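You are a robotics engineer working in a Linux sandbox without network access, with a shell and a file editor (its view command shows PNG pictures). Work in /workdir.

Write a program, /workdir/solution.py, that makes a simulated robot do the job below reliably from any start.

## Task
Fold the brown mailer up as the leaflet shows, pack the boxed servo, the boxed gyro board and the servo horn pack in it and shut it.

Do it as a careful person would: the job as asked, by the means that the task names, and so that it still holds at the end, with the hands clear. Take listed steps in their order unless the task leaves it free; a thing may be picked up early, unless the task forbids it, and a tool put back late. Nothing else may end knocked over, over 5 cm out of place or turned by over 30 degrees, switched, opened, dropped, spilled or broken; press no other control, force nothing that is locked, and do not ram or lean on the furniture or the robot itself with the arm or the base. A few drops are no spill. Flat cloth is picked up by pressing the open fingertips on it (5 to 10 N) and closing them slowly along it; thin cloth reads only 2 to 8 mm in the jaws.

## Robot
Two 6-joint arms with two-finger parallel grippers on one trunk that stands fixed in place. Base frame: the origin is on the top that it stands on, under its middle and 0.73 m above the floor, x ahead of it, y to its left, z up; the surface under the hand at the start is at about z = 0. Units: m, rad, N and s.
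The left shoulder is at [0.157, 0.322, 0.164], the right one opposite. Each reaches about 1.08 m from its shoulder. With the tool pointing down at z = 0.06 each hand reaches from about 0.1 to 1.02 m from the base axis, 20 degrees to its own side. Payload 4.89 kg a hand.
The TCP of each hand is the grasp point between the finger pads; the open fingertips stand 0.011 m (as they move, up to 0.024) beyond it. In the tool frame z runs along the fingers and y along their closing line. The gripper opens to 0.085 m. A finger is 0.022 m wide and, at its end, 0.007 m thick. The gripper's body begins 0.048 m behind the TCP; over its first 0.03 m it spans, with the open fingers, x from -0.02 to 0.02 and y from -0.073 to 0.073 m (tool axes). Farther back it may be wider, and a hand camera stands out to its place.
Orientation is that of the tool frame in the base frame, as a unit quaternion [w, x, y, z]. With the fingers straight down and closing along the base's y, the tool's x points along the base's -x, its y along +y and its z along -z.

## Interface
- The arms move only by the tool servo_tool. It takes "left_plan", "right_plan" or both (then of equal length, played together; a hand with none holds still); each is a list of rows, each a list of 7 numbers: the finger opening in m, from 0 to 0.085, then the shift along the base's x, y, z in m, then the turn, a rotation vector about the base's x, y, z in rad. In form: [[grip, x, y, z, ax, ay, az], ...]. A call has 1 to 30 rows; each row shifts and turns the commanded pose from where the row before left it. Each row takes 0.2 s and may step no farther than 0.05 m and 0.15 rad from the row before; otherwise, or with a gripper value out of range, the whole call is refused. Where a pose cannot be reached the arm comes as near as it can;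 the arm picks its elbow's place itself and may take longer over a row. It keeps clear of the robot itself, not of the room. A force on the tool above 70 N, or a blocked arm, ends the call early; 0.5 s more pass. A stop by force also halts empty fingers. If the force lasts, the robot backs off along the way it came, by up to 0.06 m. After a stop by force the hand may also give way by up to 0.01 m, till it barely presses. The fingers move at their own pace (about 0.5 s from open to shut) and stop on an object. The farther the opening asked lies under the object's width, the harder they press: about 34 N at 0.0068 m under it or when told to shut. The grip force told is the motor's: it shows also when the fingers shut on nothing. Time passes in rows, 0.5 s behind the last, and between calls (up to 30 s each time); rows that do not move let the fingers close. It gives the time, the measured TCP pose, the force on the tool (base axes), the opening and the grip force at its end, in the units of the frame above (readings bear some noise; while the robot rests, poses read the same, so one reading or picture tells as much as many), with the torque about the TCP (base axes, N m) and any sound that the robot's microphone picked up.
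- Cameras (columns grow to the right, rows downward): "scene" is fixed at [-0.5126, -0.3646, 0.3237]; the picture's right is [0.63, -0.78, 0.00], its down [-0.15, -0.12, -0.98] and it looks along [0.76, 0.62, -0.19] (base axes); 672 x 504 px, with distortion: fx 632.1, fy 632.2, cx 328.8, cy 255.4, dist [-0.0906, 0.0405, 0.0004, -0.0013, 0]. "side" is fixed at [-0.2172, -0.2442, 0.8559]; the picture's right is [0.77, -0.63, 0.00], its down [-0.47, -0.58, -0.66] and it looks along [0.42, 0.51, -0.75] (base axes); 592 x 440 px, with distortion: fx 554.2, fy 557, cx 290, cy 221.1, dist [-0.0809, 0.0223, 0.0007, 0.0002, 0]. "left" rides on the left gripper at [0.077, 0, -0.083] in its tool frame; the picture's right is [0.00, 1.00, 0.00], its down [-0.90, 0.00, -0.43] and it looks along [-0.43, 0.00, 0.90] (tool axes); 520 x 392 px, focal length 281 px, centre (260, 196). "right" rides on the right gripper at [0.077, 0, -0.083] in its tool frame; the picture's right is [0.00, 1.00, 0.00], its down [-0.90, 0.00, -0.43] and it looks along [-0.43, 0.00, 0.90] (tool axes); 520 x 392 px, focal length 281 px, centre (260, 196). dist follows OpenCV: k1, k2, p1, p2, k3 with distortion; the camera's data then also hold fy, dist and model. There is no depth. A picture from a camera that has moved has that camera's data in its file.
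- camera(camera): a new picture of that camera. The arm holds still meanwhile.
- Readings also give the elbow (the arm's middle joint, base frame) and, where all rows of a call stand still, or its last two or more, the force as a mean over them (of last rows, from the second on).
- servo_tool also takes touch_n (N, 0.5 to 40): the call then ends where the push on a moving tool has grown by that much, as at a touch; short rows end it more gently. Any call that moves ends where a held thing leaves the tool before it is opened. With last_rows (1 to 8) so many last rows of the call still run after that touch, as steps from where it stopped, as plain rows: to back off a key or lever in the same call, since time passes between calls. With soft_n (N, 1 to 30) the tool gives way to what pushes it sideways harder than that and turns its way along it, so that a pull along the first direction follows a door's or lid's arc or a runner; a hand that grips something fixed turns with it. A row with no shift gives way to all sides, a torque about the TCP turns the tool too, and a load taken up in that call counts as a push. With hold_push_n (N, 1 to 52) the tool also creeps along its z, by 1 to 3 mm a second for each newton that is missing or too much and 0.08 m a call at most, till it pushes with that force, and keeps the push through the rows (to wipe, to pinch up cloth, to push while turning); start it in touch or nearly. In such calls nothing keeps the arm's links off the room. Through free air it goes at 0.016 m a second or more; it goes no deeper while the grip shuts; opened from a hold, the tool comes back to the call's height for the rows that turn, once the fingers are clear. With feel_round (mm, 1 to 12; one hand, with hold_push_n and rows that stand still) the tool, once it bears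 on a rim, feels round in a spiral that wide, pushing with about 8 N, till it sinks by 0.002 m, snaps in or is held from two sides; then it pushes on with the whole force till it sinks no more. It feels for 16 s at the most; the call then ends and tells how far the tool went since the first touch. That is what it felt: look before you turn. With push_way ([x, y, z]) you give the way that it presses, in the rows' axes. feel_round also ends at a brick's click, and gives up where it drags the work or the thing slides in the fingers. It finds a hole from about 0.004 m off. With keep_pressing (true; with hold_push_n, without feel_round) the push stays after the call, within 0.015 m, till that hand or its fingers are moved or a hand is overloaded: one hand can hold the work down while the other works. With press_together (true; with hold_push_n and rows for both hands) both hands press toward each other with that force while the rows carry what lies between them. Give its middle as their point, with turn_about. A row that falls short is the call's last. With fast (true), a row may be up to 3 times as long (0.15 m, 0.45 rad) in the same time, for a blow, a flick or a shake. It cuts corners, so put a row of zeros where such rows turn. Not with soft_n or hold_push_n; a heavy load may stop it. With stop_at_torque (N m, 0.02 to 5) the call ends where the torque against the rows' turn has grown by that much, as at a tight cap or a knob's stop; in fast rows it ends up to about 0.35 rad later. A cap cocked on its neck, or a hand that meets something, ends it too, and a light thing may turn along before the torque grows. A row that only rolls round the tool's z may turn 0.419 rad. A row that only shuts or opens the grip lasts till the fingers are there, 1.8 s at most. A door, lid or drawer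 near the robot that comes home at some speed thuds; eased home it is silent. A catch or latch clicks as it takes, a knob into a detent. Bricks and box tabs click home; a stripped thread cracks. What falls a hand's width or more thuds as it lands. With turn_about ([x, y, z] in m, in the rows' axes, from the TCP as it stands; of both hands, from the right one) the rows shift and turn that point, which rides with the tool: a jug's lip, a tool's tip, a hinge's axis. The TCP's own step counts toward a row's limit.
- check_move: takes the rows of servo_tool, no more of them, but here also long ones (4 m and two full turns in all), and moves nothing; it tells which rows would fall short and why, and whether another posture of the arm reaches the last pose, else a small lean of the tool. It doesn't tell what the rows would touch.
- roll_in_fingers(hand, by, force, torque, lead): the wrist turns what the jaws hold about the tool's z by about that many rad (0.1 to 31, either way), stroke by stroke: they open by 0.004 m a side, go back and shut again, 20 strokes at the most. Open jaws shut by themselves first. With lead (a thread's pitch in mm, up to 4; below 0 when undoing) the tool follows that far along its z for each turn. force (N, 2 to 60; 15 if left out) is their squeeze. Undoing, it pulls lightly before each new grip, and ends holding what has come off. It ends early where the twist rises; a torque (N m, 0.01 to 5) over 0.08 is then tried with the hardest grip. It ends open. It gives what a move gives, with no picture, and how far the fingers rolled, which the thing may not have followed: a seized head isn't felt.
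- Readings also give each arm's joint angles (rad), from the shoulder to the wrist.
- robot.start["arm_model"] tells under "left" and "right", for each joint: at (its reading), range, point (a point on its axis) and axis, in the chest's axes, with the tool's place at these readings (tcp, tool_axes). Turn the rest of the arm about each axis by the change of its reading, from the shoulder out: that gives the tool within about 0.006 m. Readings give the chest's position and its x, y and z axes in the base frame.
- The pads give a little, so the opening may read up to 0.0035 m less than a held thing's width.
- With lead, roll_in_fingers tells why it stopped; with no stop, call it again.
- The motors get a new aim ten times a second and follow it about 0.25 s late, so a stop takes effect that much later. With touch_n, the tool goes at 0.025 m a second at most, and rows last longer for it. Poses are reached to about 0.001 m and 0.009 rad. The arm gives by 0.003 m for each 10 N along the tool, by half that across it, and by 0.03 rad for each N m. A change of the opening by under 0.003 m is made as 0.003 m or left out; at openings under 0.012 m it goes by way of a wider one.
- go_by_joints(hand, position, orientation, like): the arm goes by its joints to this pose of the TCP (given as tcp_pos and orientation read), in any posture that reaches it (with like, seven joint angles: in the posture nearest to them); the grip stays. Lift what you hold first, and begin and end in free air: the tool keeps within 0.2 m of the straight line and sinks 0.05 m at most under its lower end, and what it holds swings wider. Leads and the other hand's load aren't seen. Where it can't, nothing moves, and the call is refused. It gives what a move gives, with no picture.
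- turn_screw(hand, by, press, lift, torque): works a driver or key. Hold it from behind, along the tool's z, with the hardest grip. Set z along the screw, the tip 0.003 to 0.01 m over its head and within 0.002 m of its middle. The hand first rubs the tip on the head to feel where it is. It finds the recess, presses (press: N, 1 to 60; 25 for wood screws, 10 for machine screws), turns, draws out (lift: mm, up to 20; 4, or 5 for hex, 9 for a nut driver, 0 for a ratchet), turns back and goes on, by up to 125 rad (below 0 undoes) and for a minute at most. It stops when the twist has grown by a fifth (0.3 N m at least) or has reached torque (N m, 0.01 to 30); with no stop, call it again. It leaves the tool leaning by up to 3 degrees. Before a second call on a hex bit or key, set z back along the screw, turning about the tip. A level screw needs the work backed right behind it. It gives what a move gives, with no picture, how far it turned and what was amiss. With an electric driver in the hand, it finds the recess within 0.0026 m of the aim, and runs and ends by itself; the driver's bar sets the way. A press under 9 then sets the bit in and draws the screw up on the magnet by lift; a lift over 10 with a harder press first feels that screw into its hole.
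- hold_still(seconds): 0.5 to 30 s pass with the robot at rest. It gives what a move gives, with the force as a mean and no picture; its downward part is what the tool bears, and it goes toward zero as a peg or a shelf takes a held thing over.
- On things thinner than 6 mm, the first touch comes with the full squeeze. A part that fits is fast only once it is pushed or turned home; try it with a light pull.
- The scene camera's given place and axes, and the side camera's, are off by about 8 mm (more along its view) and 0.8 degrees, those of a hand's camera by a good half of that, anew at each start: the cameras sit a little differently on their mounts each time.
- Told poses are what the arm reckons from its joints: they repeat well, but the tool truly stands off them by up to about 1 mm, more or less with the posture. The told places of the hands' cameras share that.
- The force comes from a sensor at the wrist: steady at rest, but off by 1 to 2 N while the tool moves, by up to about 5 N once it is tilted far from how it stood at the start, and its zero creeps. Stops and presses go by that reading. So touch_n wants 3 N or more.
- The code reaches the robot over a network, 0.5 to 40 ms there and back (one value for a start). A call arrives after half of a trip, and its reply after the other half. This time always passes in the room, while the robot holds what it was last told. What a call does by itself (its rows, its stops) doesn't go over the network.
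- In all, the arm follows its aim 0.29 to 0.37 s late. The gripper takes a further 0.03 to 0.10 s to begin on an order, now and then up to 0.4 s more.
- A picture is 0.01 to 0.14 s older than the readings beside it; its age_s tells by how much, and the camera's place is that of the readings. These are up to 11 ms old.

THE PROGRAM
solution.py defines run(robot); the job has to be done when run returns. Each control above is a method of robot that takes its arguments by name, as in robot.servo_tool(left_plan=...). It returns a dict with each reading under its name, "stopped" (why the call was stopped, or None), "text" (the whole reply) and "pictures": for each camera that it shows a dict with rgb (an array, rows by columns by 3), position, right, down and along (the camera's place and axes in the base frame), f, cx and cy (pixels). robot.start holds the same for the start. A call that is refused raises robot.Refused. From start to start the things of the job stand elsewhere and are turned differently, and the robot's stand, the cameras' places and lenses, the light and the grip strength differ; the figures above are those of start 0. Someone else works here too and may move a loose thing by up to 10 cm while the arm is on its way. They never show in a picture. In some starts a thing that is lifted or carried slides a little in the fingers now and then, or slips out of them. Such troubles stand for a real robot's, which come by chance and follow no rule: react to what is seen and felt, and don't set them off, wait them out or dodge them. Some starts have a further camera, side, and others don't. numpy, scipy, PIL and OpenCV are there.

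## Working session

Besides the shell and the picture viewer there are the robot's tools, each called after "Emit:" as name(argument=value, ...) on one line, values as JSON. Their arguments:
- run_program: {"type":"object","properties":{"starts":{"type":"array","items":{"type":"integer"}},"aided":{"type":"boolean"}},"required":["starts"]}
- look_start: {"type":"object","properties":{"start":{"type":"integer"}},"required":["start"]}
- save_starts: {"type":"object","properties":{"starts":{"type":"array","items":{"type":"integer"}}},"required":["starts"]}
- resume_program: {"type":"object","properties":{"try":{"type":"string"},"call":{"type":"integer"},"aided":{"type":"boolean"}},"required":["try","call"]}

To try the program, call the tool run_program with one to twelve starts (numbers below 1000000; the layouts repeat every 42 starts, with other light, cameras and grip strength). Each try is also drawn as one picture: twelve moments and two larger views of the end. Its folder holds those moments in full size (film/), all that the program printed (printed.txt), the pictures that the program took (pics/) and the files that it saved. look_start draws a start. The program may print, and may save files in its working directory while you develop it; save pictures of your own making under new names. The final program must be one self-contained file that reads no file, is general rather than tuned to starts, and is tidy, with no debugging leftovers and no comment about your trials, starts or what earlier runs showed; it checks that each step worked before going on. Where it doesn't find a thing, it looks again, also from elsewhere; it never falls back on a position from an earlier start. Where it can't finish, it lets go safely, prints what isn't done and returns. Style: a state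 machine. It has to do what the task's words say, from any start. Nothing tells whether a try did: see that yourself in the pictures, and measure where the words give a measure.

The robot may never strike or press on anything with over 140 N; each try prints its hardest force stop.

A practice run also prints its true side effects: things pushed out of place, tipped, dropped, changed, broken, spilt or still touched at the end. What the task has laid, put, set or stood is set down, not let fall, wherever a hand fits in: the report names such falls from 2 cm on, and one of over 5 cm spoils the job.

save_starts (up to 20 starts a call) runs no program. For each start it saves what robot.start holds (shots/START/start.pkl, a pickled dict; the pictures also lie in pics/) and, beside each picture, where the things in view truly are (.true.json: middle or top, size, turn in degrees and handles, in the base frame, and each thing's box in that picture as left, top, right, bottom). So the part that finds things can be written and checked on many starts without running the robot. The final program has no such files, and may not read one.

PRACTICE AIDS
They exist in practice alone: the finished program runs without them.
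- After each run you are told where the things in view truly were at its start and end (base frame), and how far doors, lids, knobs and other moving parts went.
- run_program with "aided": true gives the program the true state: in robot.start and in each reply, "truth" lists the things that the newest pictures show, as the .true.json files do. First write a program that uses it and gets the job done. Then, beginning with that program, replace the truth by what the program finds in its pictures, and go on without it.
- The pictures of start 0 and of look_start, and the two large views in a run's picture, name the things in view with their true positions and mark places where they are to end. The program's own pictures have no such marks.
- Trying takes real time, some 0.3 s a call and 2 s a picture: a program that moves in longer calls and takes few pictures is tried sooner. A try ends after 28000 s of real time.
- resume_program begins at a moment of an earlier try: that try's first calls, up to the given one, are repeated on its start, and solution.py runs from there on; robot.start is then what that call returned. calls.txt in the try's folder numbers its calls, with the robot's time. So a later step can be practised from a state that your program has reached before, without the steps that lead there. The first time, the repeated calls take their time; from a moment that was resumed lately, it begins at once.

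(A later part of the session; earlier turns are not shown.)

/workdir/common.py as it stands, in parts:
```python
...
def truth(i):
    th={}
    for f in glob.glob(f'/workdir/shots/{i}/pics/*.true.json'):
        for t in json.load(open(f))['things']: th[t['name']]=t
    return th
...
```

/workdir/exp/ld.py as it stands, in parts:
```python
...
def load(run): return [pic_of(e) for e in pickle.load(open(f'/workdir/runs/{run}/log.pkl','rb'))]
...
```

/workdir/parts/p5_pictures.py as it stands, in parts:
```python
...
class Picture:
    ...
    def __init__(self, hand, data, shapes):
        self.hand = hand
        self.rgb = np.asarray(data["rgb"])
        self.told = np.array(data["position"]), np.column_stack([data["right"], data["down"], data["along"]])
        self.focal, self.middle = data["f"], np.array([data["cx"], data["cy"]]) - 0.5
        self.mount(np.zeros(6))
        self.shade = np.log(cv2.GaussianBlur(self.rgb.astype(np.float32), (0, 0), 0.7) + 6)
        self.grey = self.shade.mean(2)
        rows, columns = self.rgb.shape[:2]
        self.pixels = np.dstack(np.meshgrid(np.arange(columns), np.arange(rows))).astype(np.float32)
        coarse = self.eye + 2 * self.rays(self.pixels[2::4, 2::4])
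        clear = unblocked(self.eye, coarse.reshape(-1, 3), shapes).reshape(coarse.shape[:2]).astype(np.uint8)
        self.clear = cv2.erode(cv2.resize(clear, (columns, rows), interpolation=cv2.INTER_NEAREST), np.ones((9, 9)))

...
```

View /workdir/runs/057_start1/film.png

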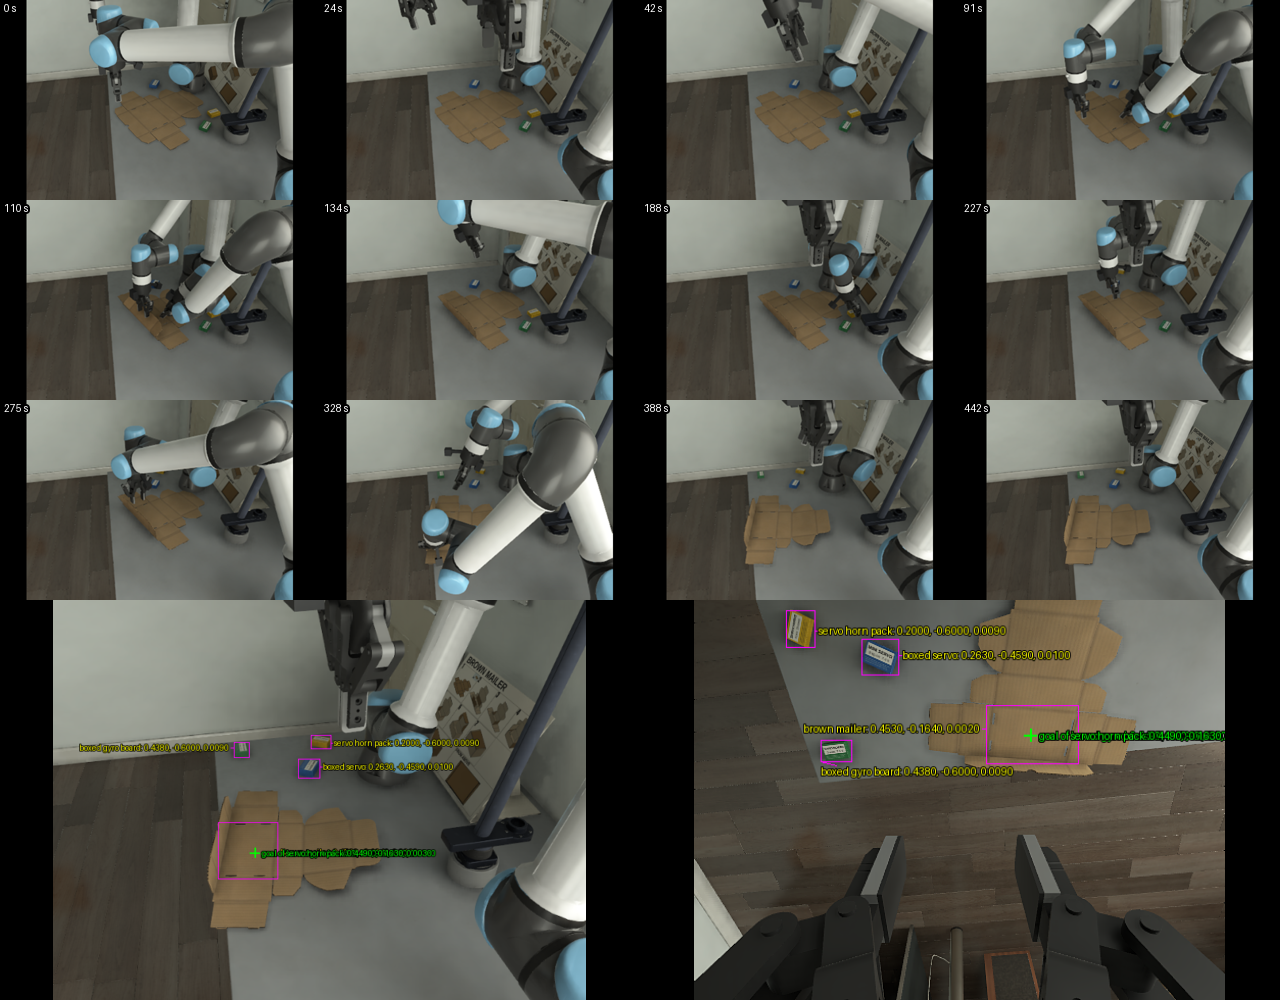

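```bash
cd /workdir && sed -n 100,112p runs/057_start1/calls.txt | cut -c1-300; ls runs/057_start1/film | head -20; ls shots/1 shots/1/pics; python3 - <<'E'
from common import *
import json,glob
for i in range(42):
    t=truth(i)
    t=t if isinstance(t,dict) else {x['name']:x for x in t}
    print(i,{k:[round(a,2) for a in (v.get('centre') or v.get('pivot') or v.get('top') or [])] for k,v in t.items() if not k.startswith('brown mailer ') and 'boxed' not in k and 'horn' not in k and k!='brown mailer'})
E
```

```text
100 334.6 s hold_still
101 337.2 s servo_tool
102 338.7 s servo_tool
103 342.3 s servo_tool
104 342.3 s camera
105 345.7 s servo_tool
106 347.6 s servo_tool
107 348.8 s servo_tool
108 350.2 s servo_tool
109 356.6 s servo_tool
110 361.1 s servo_tool
111 361.1 s camera
112 363.9 s servo_tool
00_0s.png
01_24s.png
02_42s.png
03_91s.png
04_110s.png
05_134s.png
06_188s.png
07_227s.png
08_275s.png
09_328s.png
10_388s.png
11_442s.png
shots/1:
pics
start.pkl

shots/1/pics:
000_left.json
000_left.png
000_left.true.json
000_right.json
000_right.png
000_right.true.json
000_scene.json
000_scene.png
000_scene.true.json
000_side.json
000_side.png
000_side.true.json
0 {'mailer leaflet': [0.51, 0.22, 0.13], 'door lever': [0.77, 0.76, 0.29], 'light switch rocker': [0.73, 0.35, 0.46]}
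1 {}
2 {'mailer leaflet': [0.53, 0.26, 0.13], 'door lever': [0.77, 0.76, 0.29]}
3 {'mailer leaflet': [0.47, 0.18, 0.13], 'light switch rocker': [0.68, 0.4, 0.46], 'door lever': [0.72, 0.81, 0.29]}
4 {}
5 {}
6 {'mailer leaflet': [0.54, 0.12, 0.13], 'door lever': [0.77, 0.76, 0.29], 'light switch rocker': [0.73, 0.35, 0.46]}
7 {'mailer leaflet': [0.52, 0.34, 0.13], 'light switch rocker': [0.73, 0.45, 0.46]}
8 {'mailer leaflet': [0.55, 0.2, 0.13]}
9 {'mailer leaflet': [0.48, 0.27, 0.13], 'door lever': [0.72, 0.81, 0.29], 'light switch rocker': [0.68, 0.4, 0.46]}
10 {'mailer leaflet': [0.52, 0.29, 0.13]}
11 {}
12 {'mailer leaflet': [0.56, 0.22, 0.13], 'door lever': [0.77, 0.76, 0.29], 'light switch rocker': [0.73, 0.35, 0.46]}
13 {'mailer leaflet': [0.5, 0.12, 0.13], 'light switch rocker': [0.73, 0.35, 0.46], 'door lever': [0.77, 0.76, 0.29]}
14 {'mailer leaflet': [0.57, 0.11, 0.13]}
15 {}
16 {'light switch rocker': [0.73, 0.35, 0.46], 'mailer leaflet': [0.53, 0.28, 0.13], 'door lever': [0.77, 0.76, 0.29]}
17 {'mailer leaflet': [0.54, 0.12, 0.13], 'door lever': [0.77, 0.76, 0.29], 'light switch rocker': [0.73, 0.35, 0.46]}
18 {'mailer leaflet': [0.56, 0.21, 0.13]}
19 {'mailer leaflet': [0.55, 0.21, 0.13], 'light switch rocker': [0.73, 0.4, 0.46]}
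20 {}
21 {}
22 {'mailer leaflet': [0.54, 0.19, 0.13]}
23 {}
24 {'mailer leaflet': [0.53, 0.14, 0.13], 'light switch rocker': [0.73, 0.45, 0.46]}
25 {'light switch rocker': [0.73, 0.45, 0.46], 'mailer leaflet': [0.52, 0.36, 0.13], 'door lever': [0.77, 0.86, 0.29]}
26 {'mailer leaflet': [0.52, 0.33, 0.13], 'light switch rocker': [0.73, 0.45, 0.46]}
27 {'mailer leaflet': [0.57, 0.18, 0.13]}
28 {'mailer leaflet': [0.58, 0.15, 0.13]}
29 {}
30 {'mailer leaflet': [0.57, 0.21, 0.13]}
31 {}
32 {'mailer leaflet': [0.46, 0.09, 0.13], 'light switch rocker': [0.68, 0.4, 0.46], 'door lever': [0.72, 0.81, 0.29]}
33 {}
34 {'mailer leaflet': [0.56, 0.24, 0.13]}
35 {}
36 {'mailer leaflet': [0.51, 0.31, 0.13], 'door lever': [0.72, 0.81, 0.29]}
37 {'mailer leaflet': [0.54, 0.17, 0.13], 'light switch rocker': [0.73, 0.35, 0.46]}
38 {'mailer leaflet': [0.54, 0.26, 0.13], 'light switch rocker': [0.73, 0.35, 0.46]}
39 {'mailer leaflet': [0.56, 0.18, 0.13], 'door lever': [0.77, 0.76, 0.29]}
40 {'mailer leaflet': [0.57, 0.07, 0.13], 'light switch rocker': [0.73, 0.35, 0.46]}
41 {'mailer leaflet': [0.54, 0.18, 0.13], 'door lever': [0.77, 0.76, 0.29], 'light switch rocker': [0.73, 0.35, 0.46]}
```

```bash
cd /workdir && python3 - <<'E'
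import cv2,numpy as np,json
ims=[]
for i in (1,4,5,11,15,20,21,23,29,31,33,35):
    im=cv2.imread(f'shots/{i}/pics/000_scene.png'); d=json.load(open(f'shots/{i}/pics/000_scene.json'))
    print(i,np.round(d['position'],2),np.round(d['along'],2), im.shape)
    im=cv2.resize(im,(420,315)); cv2.putText(im,str(i),(4,20),0,0.7,(0,255,255),2); ims.append(im)
cv2.imwrite('v/tmp.jpg',np.vstack([np.hstack(ims[k:k+4]) for k in (0,4,8)]))
E
```

```text
1 [0.47 0.68 0.74] [-0.15 -0.8  -0.58] (504, 672, 3)
4 [ 0.13 -1.18  0.7 ] [ 0.1   0.74 -0.66] (504, 672, 3)
5 [ 0.66 -1.05  0.6 ] [-0.51  0.67 -0.54] (504, 672, 3)
11 [-0.32 -0.89  0.77] [ 0.5   0.46 -0.74] (504, 672, 3)
15 [ 0.83 -1.57  1.13] [-0.38  0.71 -0.59] (504, 672, 3)
20 [ 0.44 -1.13  0.71] [-0.22  0.76 -0.62] (504, 672, 3)
21 [ 1.27 -1.93  1.22] [-0.48  0.71 -0.52] (504, 672, 3)
23 [ 0.06 -1.33  1.36] [ 0.15  0.7  -0.7 ] (504, 672, 3)
29 [ 0.1  -1.45  0.87] [ 0.1   0.79 -0.6 ] (504, 672, 3)
31 [ 1.4  -1.09  1.19] [-0.65  0.36 -0.67] (504, 672, 3)
33 [ 0.63 -0.89  0.81] [-0.43  0.54 -0.72] (504, 672, 3)
35 [ 0.75 -0.13  0.8 ] [-0.57 -0.34 -0.75] (504, 672, 3)
```

View /workdir/v/tmp.jpg

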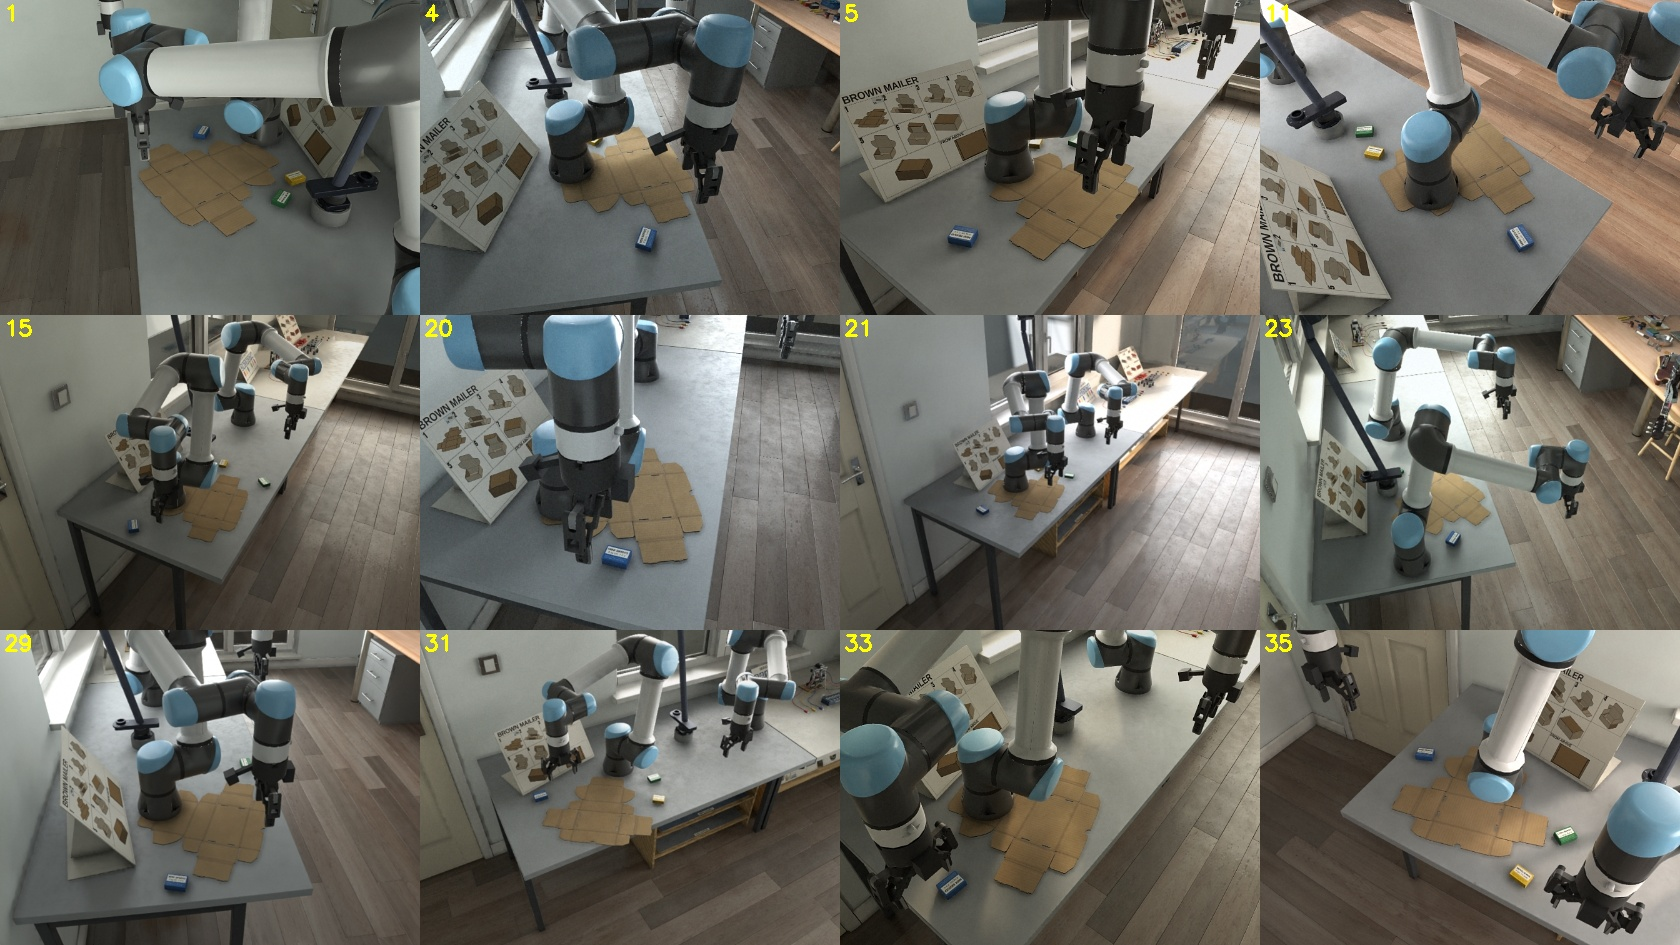

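```bash
cd /workdir && cat > exp/ortho.py <<'E'
import cv2,numpy as np,json,sys
def ortho(i,cam,x0=-0.6,x1=0.9,y0=-1.2,y1=1.0,res=0.004):
    im=cv2.imread(f'shots/{i}/pics/000_{cam}.png'); d=json.load(open(f'shots/{i}/pics/000_{cam}.json'))
    xs=np.arange(x1,x0,-res); ys=np.arange(y1,y0,-res)
    P=np.dstack([*np.meshgrid(xs,ys,indexing='ij'),np.zeros((len(xs),len(ys)))])
    R=np.array([d['right'],d['down'],d['along']]); c=(P-d['position'])@R.T
    u=c[...,:2]/np.maximum(c[...,2:],1e-3); r2=(u**2).sum(-1,keepdims=True); k=d.get('dist',[0]*5)
    u=np.where(r2<1,u*(1+k[0]*r2+k[1]*r2**2),9); px=(u*[d['f'],d.get('fy',d['f'])]+[d['cx'],d['cy']]).astype(np.float32)
    o=cv2.remap(im,px,None,1)
    for x in np.arange(-0.5,0.81,0.1): r=int((x1-x)/res); o[r,::4]=(0,255,255); cv2.putText(o,f'{x:.1f}',(0,r),0,0.4,(0,255,255),1)
    for y in np.arange(-1,1,0.2): r=int((y1-y)/res); o[::4,r]=(0,255,0); cv2.putText(o,f'{y:.1f}',(r,10),0,0.35,(0,255,0),1)
    cv2.putText(o,f'{i} {cam}',(40,34),0,0.6,(0,0,255),2)
    return o
ims=[ortho(int(a.split(':')[0]),a.split(':')[1] if ':' in a else 'scene') for a in sys.argv[1:]]
ims+=[ims[0]*0]*(-len(ims)%3)
cv2.imwrite('v/tmp.jpg',np.vstack([np.hstack(ims[k:k+3]) for k in range(0,len(ims),3)]))
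E
python3 exp/ortho.py 1 4 5 11 15 20 21 23 29 31 33 35
```

```text
(no output)
```

View /workdir/v/tmp.jpg

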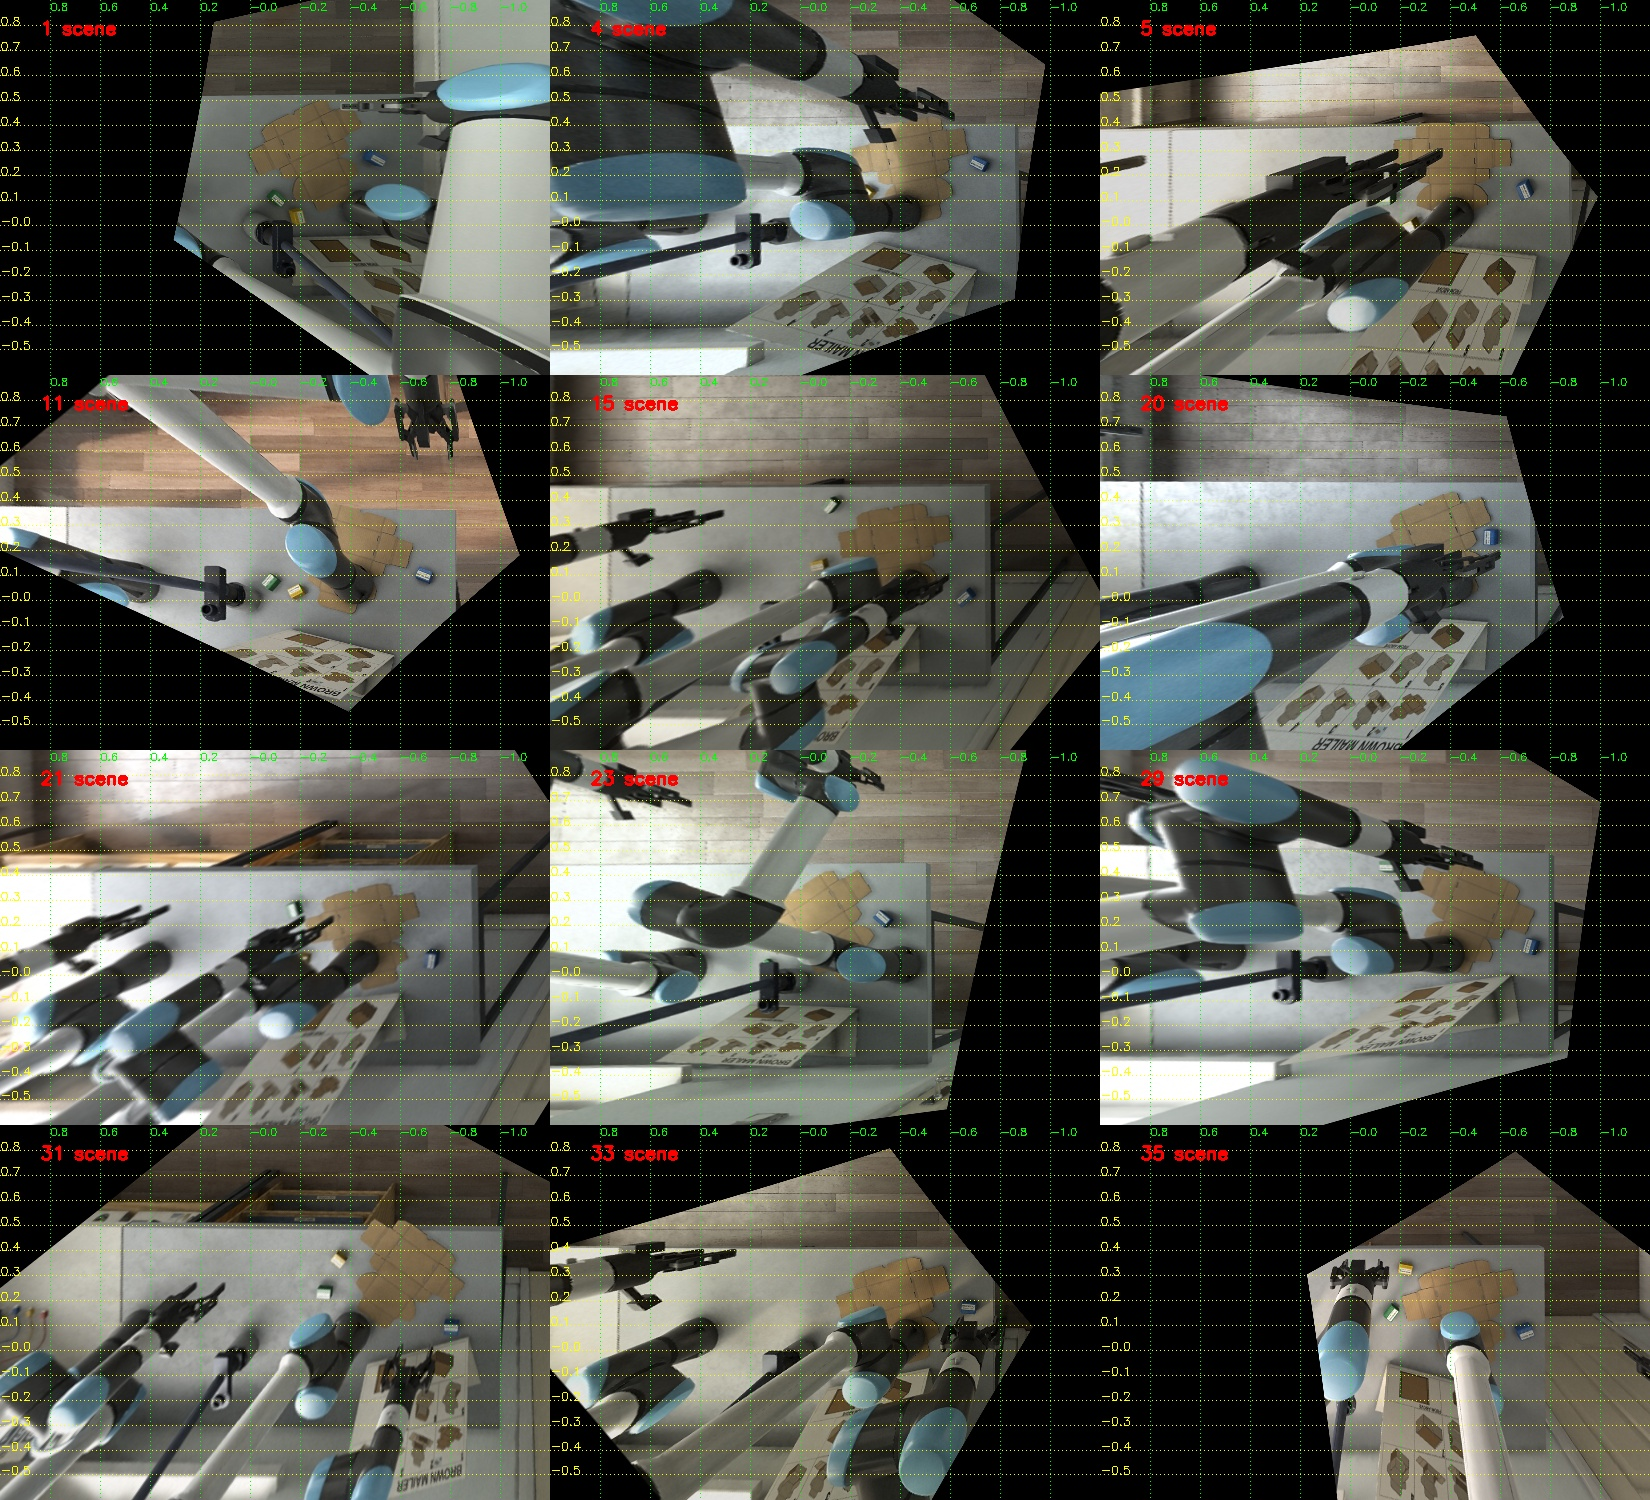

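```bash
cd /workdir && cat common.py; python3 - <<'E'
import json,glob
for i in (1,4,5,11,15,20,21,23,29,31,33,35,0):
    names={}
    for f in glob.glob(f'shots/{i}/pics/*.true.json'):
        t=json.load(open(f)); t=t['things'] if isinstance(t,dict) else t
        for x in t:
            if not x['name'].startswith(('brown mailer','boxed','servo')): names[x['name']]={k:v for k,v in x.items() if k in('centre','size','yaw','top')}
    print(i,names)
E
grep -h "table" runs/057_start*/printed.txt | cut -c1-120; cat exp/pl.py | head -60
```

```text
import json,pickle,glob,numpy as np
def truth(i):
    th={}
    for f in glob.glob(f'/workdir/shots/{i}/pics/*.true.json'):
        for t in json.load(open(f))['things']: th[t['name']]=t
    return th
def start(i): return pickle.load(open(f'/workdir/shots/{i}/start.pkl','rb'))
import cv2
def loadpic(path):
    p=json.load(open(path[:-4]+'.json')); p['rgb']=cv2.imread(path)[:,:,::-1].copy(); return p
def project(p,P):
    P=np.asarray(P,float); d=P-np.array(p['position'])
    z=d@np.array(p['along']); x=d@np.array(p['right'])/z; y=d@np.array(p['down'])/z
    if 'dist' in p:
        k1,k2,p1,p2,k3=p['dist']; r2=x*x+y*y; k=1+k1*r2+k2*r2*r2+k3*r2**3
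        x,y=x*k+2*p1*x*y+p2*(r2+2*x*x), y*k+p1*(r2+2*y*y)+2*p2*x*y
    return np.stack([p['cx']+p['f']*x,p['cy']+p.get('fy',p['f'])*y],-1),z
def ortho(p,c,yaw,xr,yr,res,z=0.003):
    xs=np.arange(xr[0],xr[1],res); ys=np.arange(yr[1],yr[0],-res); X,Y=np.meshgrid(xs,ys)
    P=np.stack([c[0]+np.cos(yaw)*X-np.sin(yaw)*Y,c[1]+np.sin(yaw)*X+np.cos(yaw)*Y,X*0+z],-1)
    uv,d=project(p,P); uv[d<0.01]=-9
    return cv2.remap(p['rgb'],uv[...,0].astype(np.float32),uv[...,1].astype(np.float32),cv2.INTER_CUBIC)
HALF=[(0,-108.5),(7,-111.5),(10,-118.5),(90,-118.5),(90,-116.5),(117,-115),(140,-102),(140,-62),(137,-59),(137,-57.5),(156,-57.5),(156,-53.5),(222,-51),(222,51),(156,53.5),(156,57.5),(137,57.5),(137,59),(140,62),(140,102),(116,115),(90,117),(90,119.5),(84,120.5),(100,126),(113,136),(125,150),(135,166),(135,203),(82,222),(82,229),(77,229),(77,265),(75,274),(68,282),(57,285),(0,285)]
OUT=np.array(HALF+[(-x,y) for x,y in HALF[::-1]])/1000
def rot2(a): return np.array([[np.cos(a),-np.sin(a)],[np.sin(a),np.cos(a)]])
1 {}
4 {}
5 {}
11 {}
15 {}
20 {}
21 {}
23 {}
29 {}
31 {}
33 {}
35 {}
0 {'mailer leaflet': {'centre': [0.506, 0.22, 0.133], 'size': [0.42, 0.193, 0.265], 'yaw': -92.0}, 'door lever': {'centre': [0.772, 0.762, 0.291]}, 'light switch rocker': {'centre': [0.733, 0.35, 0.463]}}
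    table [-0.05 -0.67  0.52  0.8 ] obstacles 122 [-0.11 -0.23  0.   -0.04 -0.16  0.09] {' pack': (2, 0), 'board': (2, -
    table [-0.05 -0.92  0.67  0.53] obstacles 6120 [ 0.4  -0.38  0.    0.75  0.45  0.27] {' pack': (1, -1), 'board': (1,
    table [-0.05 -0.92  0.67  0.53] obstacles 6093 [ 0.41 -0.38  0.    0.76  0.37  0.27] {' pack': (0, -2), 'board': (0,
    table [-0.05 -0.53  0.47  0.8 ] obstacles 260 [-0.17 -0.28  0.   -0.08 -0.11  0.08] {' pack': (3, 3), 'board': (2, 2
    table [-0.05 -0.92  0.67  0.63] obstacles 6528 [ 0.41 -0.38  0.    0.76  0.58  0.27] {' pack': (1, 3), 'board': (1, 
    table [-0.05 -0.77  0.42  0.8 ] obstacles 75 [-0.17 -0.2   0.   -0.11 -0.13  0.04] {' pack': (3, -2), 'board': (3, 0
    table [-0.05 -0.92  0.67  0.53] obstacles 6304 [ 0.4  -0.4   0.    0.75  0.49  0.27] {' pack': (4, 4), 'board': (1, 
    table [-0.05 -0.88  0.42  0.8 ] obstacles 1 [ 9.  9.  9. -9. -9. -9.] {' pack': (1, 0), 'board': (1, 0), 'servo': (2
import sys,time; sys.path[:0]=['/workdir','/workdir/exp']
from draw import *
def scene_of(i):
    t=truth(i); A='mailer leaflet' in t and t['mailer leaflet']['centre'][0]>0.2
    obst=FAR_AWAY
    if A:
        L=leaflet_cloud(t['mailer leaflet']['centre'],t['mailer leaflet']['yaw']); obst=obstacle_cloud(np.repeat(L[L[:,2]>0.03]+[0,0,0.01],8,0))
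    b=(np.array([-0.05,-0.85]),np.array([0.66,0.55])) if A else (np.array([-0.05,-0.9]),np.array([0.40,0.45]))
    S=Scene(b,obst,Mailer(t['brown mailer']['centre'],t['brown mailer']['yaw']*DEG))
    for n in PARTS:
        S.parts[n]=Part(n,t[n]['centre'],t[n]['yaw']*DEG) if n in t else Part(n,(0.15,-0.15),0.5)
    return S
def ps(m): return f'({m.centre[0]:.2f},{m.centre[1]:.2f},{m.yaw/DEG%360:.0f})'
def one(i):
    S=scene_of(i); f=S.mailer.folds; op=Operation(front_strokes(f),base_holds(f)); t=time.time(); M=Map(230,str(i)); M.dots(S.obstacles[:-1]); M.mailer(S.mailer); M.rect(S.low,S.high)
    for p in S.parts.values(): M.part(p)
    out=f'{i} {ps(S.mailer)} '
    if S.fit(S.mailer,op): return out+'fits',M
    st=next(S.stations([op],S.mailer,5),None); out+=f'-> {st and ps(st)} {time.time()-t:.0f}s '; t=time.time()
    if st:
        plan=S.plan_pushes(st,op); out+=f'{time.time()-t:.0f}s '
        for fit,pl in plan or []:
            out+=fit.hand[0]+ps(pl[-1]); M.dots(pl[0].world([k[0][0]/MM for k in fit.stroke.parts['push']]),(0,0,255))
        if plan: M.mailer(pl[-1],(200,0,0))
    return out,M
if __name__=='__main__':
    from multiprocessing import Pool
    maps=[]
    for o,M in Pool(2).imap(one,[int(a) for a in sys.argv[1:]] or range(42)): print(o,flush=True); maps.append(M)
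    save(maps,4,'plans')
```

```bash
cd /workdir && cut -c1-200 runs/057_start23/printed.txt | tail -75; grep -n "hardest" runs/057_start23/printed.txt | head -2 | cut -c1-250
```

```text
== #238 t=832 cpu=308 17:15:48 lift_side left
  the servo horn pack is not in the fingers
== #245 t=888 cpu=319 17:16:51 recover
    poor fit 0.70/835 of 3 pictures
    poor fit 0.70/835 of 3 pictures
    look 0.70/835 (0.359,0.039,195.0) err 0.7,-0.0,-0.1  back=81(84) flap=19(2) LBE=90(-5) LFE=93(102) LW=0(-12) RFE=91(115) RW=0(-9)
== #254 t=914 cpu=360 17:18:05 fold_ear left back
    carried to (0.320,0.040,225.0) #260
    fit l3 hold 0 room 13 #265
    look 0.78/662 (0.321,0.041,225.0) err -1.7,-0.4,-0.1  back=79(82) LFE=75(102) RFE=91(115) RW=0(-9)
== #278 t=1014 cpu=367 17:19:41 lift_side left
  the servo horn pack has been moved
== #286 t=1041 cpu=374 17:20:04 recover
    look 0.73/752 (0.321,0.041,225.0) err -1.7,0.2,0.0  back=79(82) flap=19(2) LW=0(-13) RFE=91(114) RW=0(-7)
== #292 t=1057 cpu=387 17:20:26 lift_side left
    carried to (0.240,0.040,225.0) #298
    fit l0 hold 0 room 14 #303
    look 0.80/629 (0.239,0.039,225.0) err -0.1,-0.3,-0.2  back=79(82) LFE=87(75) RFE=91(114) RW=0(-7)
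== #319 t=1163 cpu=396 17:22:17 right_back left
    fit l0 hold 0 room 14 #319
    look 0.79/566 (0.239,0.039,225.0) err -0.1,-0.7,-0.2  back=86(88) LFE=87(75) RFE=91(114) RW=0(-7)
== #332 t=1196 cpu=399 17:23:03 roll_side left
    fit l0 hold 0 room 9 #332
    #343 t=1224.7 ['heard: click, click', 'hardest press of base, trunk or arm so far: 48 N']
    look 0.85/495 (0.239,0.039,225.0) err -0.7,-0.9,-0.2  back=88(89) LI=97(90) LT=83(90) RFE=91(114) RW=0(-7)
== #356 t=1253 cpu=403 17:24:20 lift_side right
    carried to (0.320,0.120,225.0) #367
    fit r0 hold 0 room 8 #371
    look 0.79/605 (0.320,0.119,225.0) err 0.6,-0.5,0.1  back=88(89) LI=97(90) LT=83(90) LW=0(-13) RFE=91(114)
== #389 t=1368 cpu=420 17:26:28 roll_side right
    fit r1 hold 0 room 14 #389
    #401 t=1396.6 ['heard: click, click', 'hardest press of base, trunk or arm so far: 48 N']
    look 0.76/456 (0.319,0.119,225.0) err -1.0,1.2,-0.2  back=89(91) LI=97(90) LT=83(90) LW=0(-13) RI=95(90)
== #413 t=1422 cpu=425 17:27:42 pack servo horn pack
    carried to (0.320,0.120,255.0) #423
    fit r0 hold None room 14 #423
    look 0.89/559 (0.320,0.119,255.0) err -1.4,-1.0,0.0  back=90(91) flap=17(2) LI=97(90) LT=83(90) LW=0(-13) RT=84(90) RW=0(-7)
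== #446 t=1516 cpu=430 17:28:45 pack boxed gyro board
    fit l0 hold None room 14 #446
    look 0.88/579 (0.320,0.120,255.0) err -0.3,-0.5,0.1  back=90(91) flap=17(2) LI=97(90) LT=83(90) LW=0(-13) RI=95(90) RT=84(90) RW=0(-7)
== #469 t=1578 cpu=434 17:29:28 pack boxed servo
    fit r0 hold None room 14 #469
    look 0.89/546 (0.320,0.120,255.0) err -0.9,-1.0,0.0  back=90(91) flap=17(2) LI=97(90) LT=83(90) LW=0(-13) RT=84(90) RW=0(-7)
== #490 t=1633 cpu=436 17:30:06 fold_wing left
    fit l0 hold 0 room 14 #496
    look 0.80/487 (0.319,0.120,255.0) err -1.5,0.1,0.1  back=91(91) LI=97(90) RI=95(90) RT=84(90) RW=0(-7)
== #510 t=1694 cpu=438 17:31:22 fold_wing right
    fit r0 hold 2 room 13 #518
    look 0.84/509 (0.317,0.120,255.0) err -0.1,0.4,-0.1  back=91(91) LI=97(90) LT=82(90) RI=95(90)
== #531 t=1759 cpu=441 17:32:41 bend_flap
    fit l0 hold 3 room 6 #539
    look 0.94/597 (0.318,0.121,255.0) err -1.0,-0.3,0.0  back=91(91) RI=95(90) RT=84(90)
== #553 t=1816 cpu=444 17:33:39 shut_lid
    #554 t=1818.4 ['hardest press of base, trunk or arm so far: 48 N', 'stopped in row 4 (right hand): the held thing left the tool; the commanded pose is now the measured one']
    fit r0 hold 0 room 13 #561
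    #569 t=1863.2 ['hardest press of base, trunk or arm so far: 48 N', 'stopped in row 3 (left hand): the held thing left the tool; the commanded pose is now the measured one']
    look 0.89/625 (0.319,0.121,255.0) err -0.4,0.3,-0.1  back=89(91) flap=69(86) LI=97(90) LT=82(90) RI=95(90) RT=84(90)
== #578 t=1890 cpu=448 17:34:43 shut_lid
    fit r0 hold 0 room 14 #583
    #591 t=1929.3 ['hardest press of base, trunk or arm so far: 48 N', 'stopped in row 3 (left hand): the held thing left the tool; the commanded pose is now the measured one']
    look 0.92/617 (0.320,0.121,255.0) err -0.4,0.2,-0.0  back=89(91) flap=75(83) LI=97(90) LT=82(90) RI=95(90) RT=84(90)
== #600 t=1955 cpu=451 17:35:46 shut_lid
    fit r0 hold 0 room 14 #605
    #613 t=1994.1 ['hardest press of base, trunk or arm so far: 48 N', 'stopped in row 3 (left hand): the held thing left the tool; the commanded pose is now the measured one']
    look 0.95/624 (0.320,0.121,255.0) err -0.3,0.5,-0.0  back=89(91) flap=78(83) LI=97(90) LT=83(90) RI=95(90) RT=84(90)
== #622 t=2020 cpu=455 17:36:50 shut_lid
    fit r0 hold 0 room 14 #627
    #635 t=2058.5 ['hardest press of base, trunk or arm so far: 48 N', 'stopped in row 3 (left hand): the held thing left the tool; the commanded pose is now the measured one']
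    look 0.95/620 (0.321,0.121,255.0) err -0.1,0.3,-0.1  back=89(91) flap=79(83) LI=97(90) LT=83(90) RI=95(90) RT=84(90)
== #644 t=2084 cpu=458 17:37:54 shut_lid
    fit r0 hold 0 room 14 #649
    #657 t=2123.4 ['hardest press of base, trunk or arm so far: 48 N', 'stopped in row 3 (left hand): the held thing left the tool; the commanded pose is now the measured one']
    look 0.96/628 (0.322,0.121,255.0) err -0.1,0.4,-0.1  back=89(91) flap=79(84) LI=97(90) LT=83(90) RI=95(90) RT=84(90)
== #666 t=2149 cpu=462 17:38:55 The mailer is not finished: the step 'shut_lid' does not work. Packed so far: boxed gyro board, boxed servo, servo horn pack.
calls 667 t 2154.9 cpu 462
64:    #343 t=1224.7 ['heard: click, click', 'hardest press of base, trunk or arm so far: 48 N']
72:    #401 t=1396.6 ['heard: click, click', 'hardest press of base, trunk or arm so far: 48 N']
```

View /workdir/runs/057_start23/film.png

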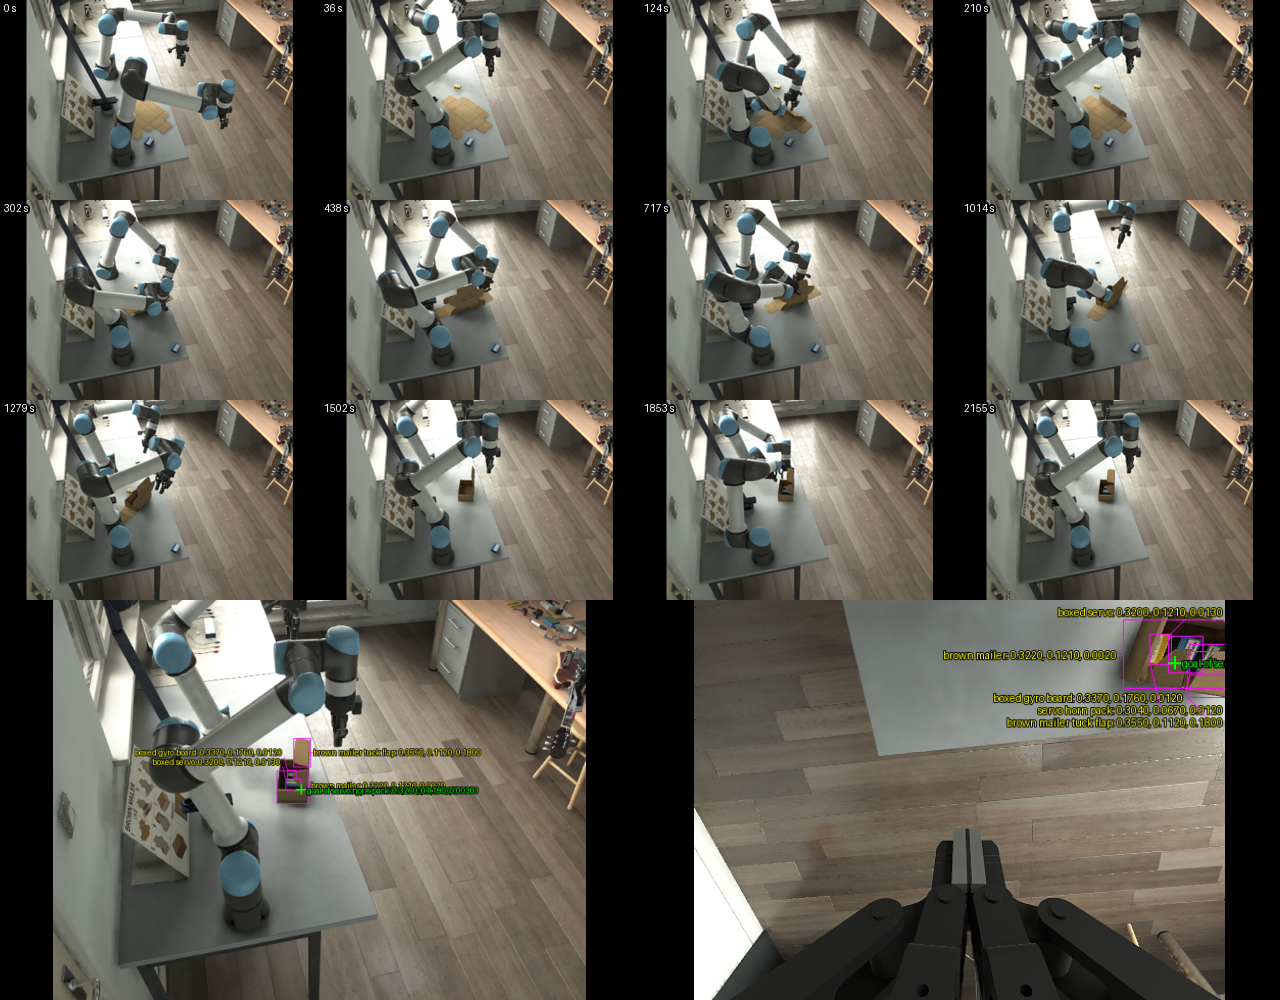

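```bash
cd /workdir && cut -c1-200 runs/057_start23/printed.txt | head -47; python3 exp/lg.py 057_start23 540 604; python3 exp/lg.py 057_start23 545 600 pics
```

```text
== #0 t=0 cpu=0 16:43:34 search
    survey (0.271,-0.088,123.0) err -0.1,1.8,0.3  
    table [-0.05 -0.53  0.47  0.8 ] obstacles 260 [-0.17 -0.28  0.   -0.08 -0.11  0.08] {' pack': (3, 3), 'board': (2, 2), 'servo': (3, 0)}
== #28 t=44 cpu=120 16:53:28 raise_front
    fit l1 hold 5 room 14 #35
    #43 t=125.8 ['stopped in row 6 (left hand): the held thing left the tool; the commanded pose is now the measured one']
    look 0.97/769 (0.271,-0.088,123.0) err 0.8,0.5,0.1  
== #54 t=154 cpu=126 16:55:14 raise_back
    parked board (0.320,0.560,87.0) #65
    parked servo (0.400,-0.440,48.7) #77
    carried to (0.280,0.000,195.0) #85
    fit r0 hold 2 room 10 #91
    look 0.83/676 (0.280,0.003,193.0) err 1.7,-0.4,0.5  back=44(45) front=85(90)
== #109 t=341 cpu=184 17:00:25 raise_back
    fit r0 hold 2 room 14 #109
    look 0.83/624 (0.280,0.003,193.0) err 1.0,-0.4,0.4  back=70(71) front=85(90)
== #124 t=400 cpu=189 17:01:35 press_back
    fit r0 hold 2 room 14 #124
    look 0.87/582 (0.280,0.003,193.0) err 0.4,0.2,0.2  back=90(90) front=79(90)
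== #138 t=454 cpu=195 17:02:45 fold_ear left back
    carried to (0.240,0.000,195.0) #149
    fit l3 hold 0 room 13 #155
    look 0.80/425 (0.238,0.000,195.0) err -3.0,-0.6,0.2  back=86(91) flap=19(0)
== #168 t=548 cpu=208 17:05:32 fold_ear left back
    fit l3 hold 0 room 14 #168
    look 0.76/531 (0.238,0.000,195.0) err -2.0,-1.1,0.0  back=85(89)
== #181 t=592 cpu=215 17:07:00 fold_ear left front
    fit l0 hold 0 room 11 #181
    look 0.82/495 (0.238,0.000,195.0) err -2.2,-0.2,0.3  back=85(90)
== #195 t=641 cpu=221 17:08:27 fold_ear right back
    carried to (0.360,0.040,195.0) #206
    fit r3 hold 0 room 7 #210
    poor fit 0.72/582 of 3 pictures
    poor fit 0.72/582 of 3 pictures
    look 0.72/582 (0.359,0.039,195.0) err 1.3,0.5,-0.2  back=81(84)
== #225 t=762 cpu=279 17:13:19 fold_ear right front
    fit r0 hold 0 room 14 #225
    poor fit 0.68/585 of 3 pictures
    poor fit 0.68/585 of 3 pictures
    look 0.68/585 (0.359,0.039,195.0) err 0.8,0.3,-0.1  back=81(84) RFE=91(115)
== #238 t=832 cpu=308 17:15:48 lift_side left
  the servo horn pack is not in the fingers
== #245 t=888 cpu=319 17:16:51 recover
    poor fit 0.70/835 of 3 pictures
    poor fit 0.70/835 of 3 pictures
    look 0.70/835 (0.359,0.039,195.0) err 0.7,-0.0,-0.1  back=81(84) flap=19(2) LBE=90(-5) LFE=93(102) LW=0(-12) RFE=91(115) RW=0(-9)
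== #254 t=914 cpu=360 17:18:05 fold_ear left back
548 ('bend_flap',) look (0.318,0.121,255.0) back=91 flap=58 front=90 LW=89 lid=2 RBE=90 RFE=90 RI=95 RO=90 RT=84 RW=90
550 ('bend_flap',) look (0.318,0.121,255.0) back=91 flap=58 front=90 LW=89 lid=2 RBE=90 RFE=90 RI=95 RO=90 RT=84 RW=90
553 ('bend_flap',) look (0.318,0.121,255.0) back=91 flap=58 front=90 LW=89 lid=2 RBE=90 RFE=90 RI=95 RO=90 RT=84 RW=90
558 ('shut_lid',) glance (0.318,0.121,255.0) back=91 flap=58 front=90 LBE=90 LFE=90 LI=97 LO=90 LT=82 LW=89 lid=2 RW=90
573 ('shut_lid',) look (0.319,0.121,255.0) back=89 flap=69 front=90 LT=82 LW=89 lid=-1 RFE=90 RI=95 RO=90 RT=84 RW=90
576 ('shut_lid',) look (0.319,0.121,255.0) back=89 flap=69 LBE=90 LFE=90 LI=97 LO=90 LT=82 LW=89 lid=-1 RT=84 RW=90
578 ('shut_lid',) look (0.319,0.121,255.0) back=89 flap=69 front=90 LBE=90 LFE=90 LI=97 LO=90 LT=82 LW=89 lid=-1 RW=90
580 ('shut_lid',) glance (0.319,0.121,255.0) back=89 flap=69 front=90 LBE=90 LFE=90 LI=97 LO=90 LT=82 LW=89 lid=-1 RW=90
595 ('shut_lid',) look (0.320,0.121,255.0) back=89 flap=75 front=90 LT=82 LW=89 lid=-1 RFE=90 RI=95 RO=90 RT=84 RW=90
598 ('shut_lid',) look (0.320,0.121,255.0) back=89 flap=75 LBE=90 LFE=90 LI=97 LO=90 LT=82 LW=89 lid=-1 RT=84 RW=90
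600 ('shut_lid',) look (0.320,0.121,255.0) back=89 flap=75 front=90 LBE=90 LFE=90 LI=97 LO=90 LT=82 LW=89 lid=-1 RW=90
602 ('shut_lid',) glance (0.320,0.121,255.0) back=89 flap=75 front=90 LBE=90 LFE=90 LI=97 LO=90 LT=82 LW=89 lid=-1 RW=90
```

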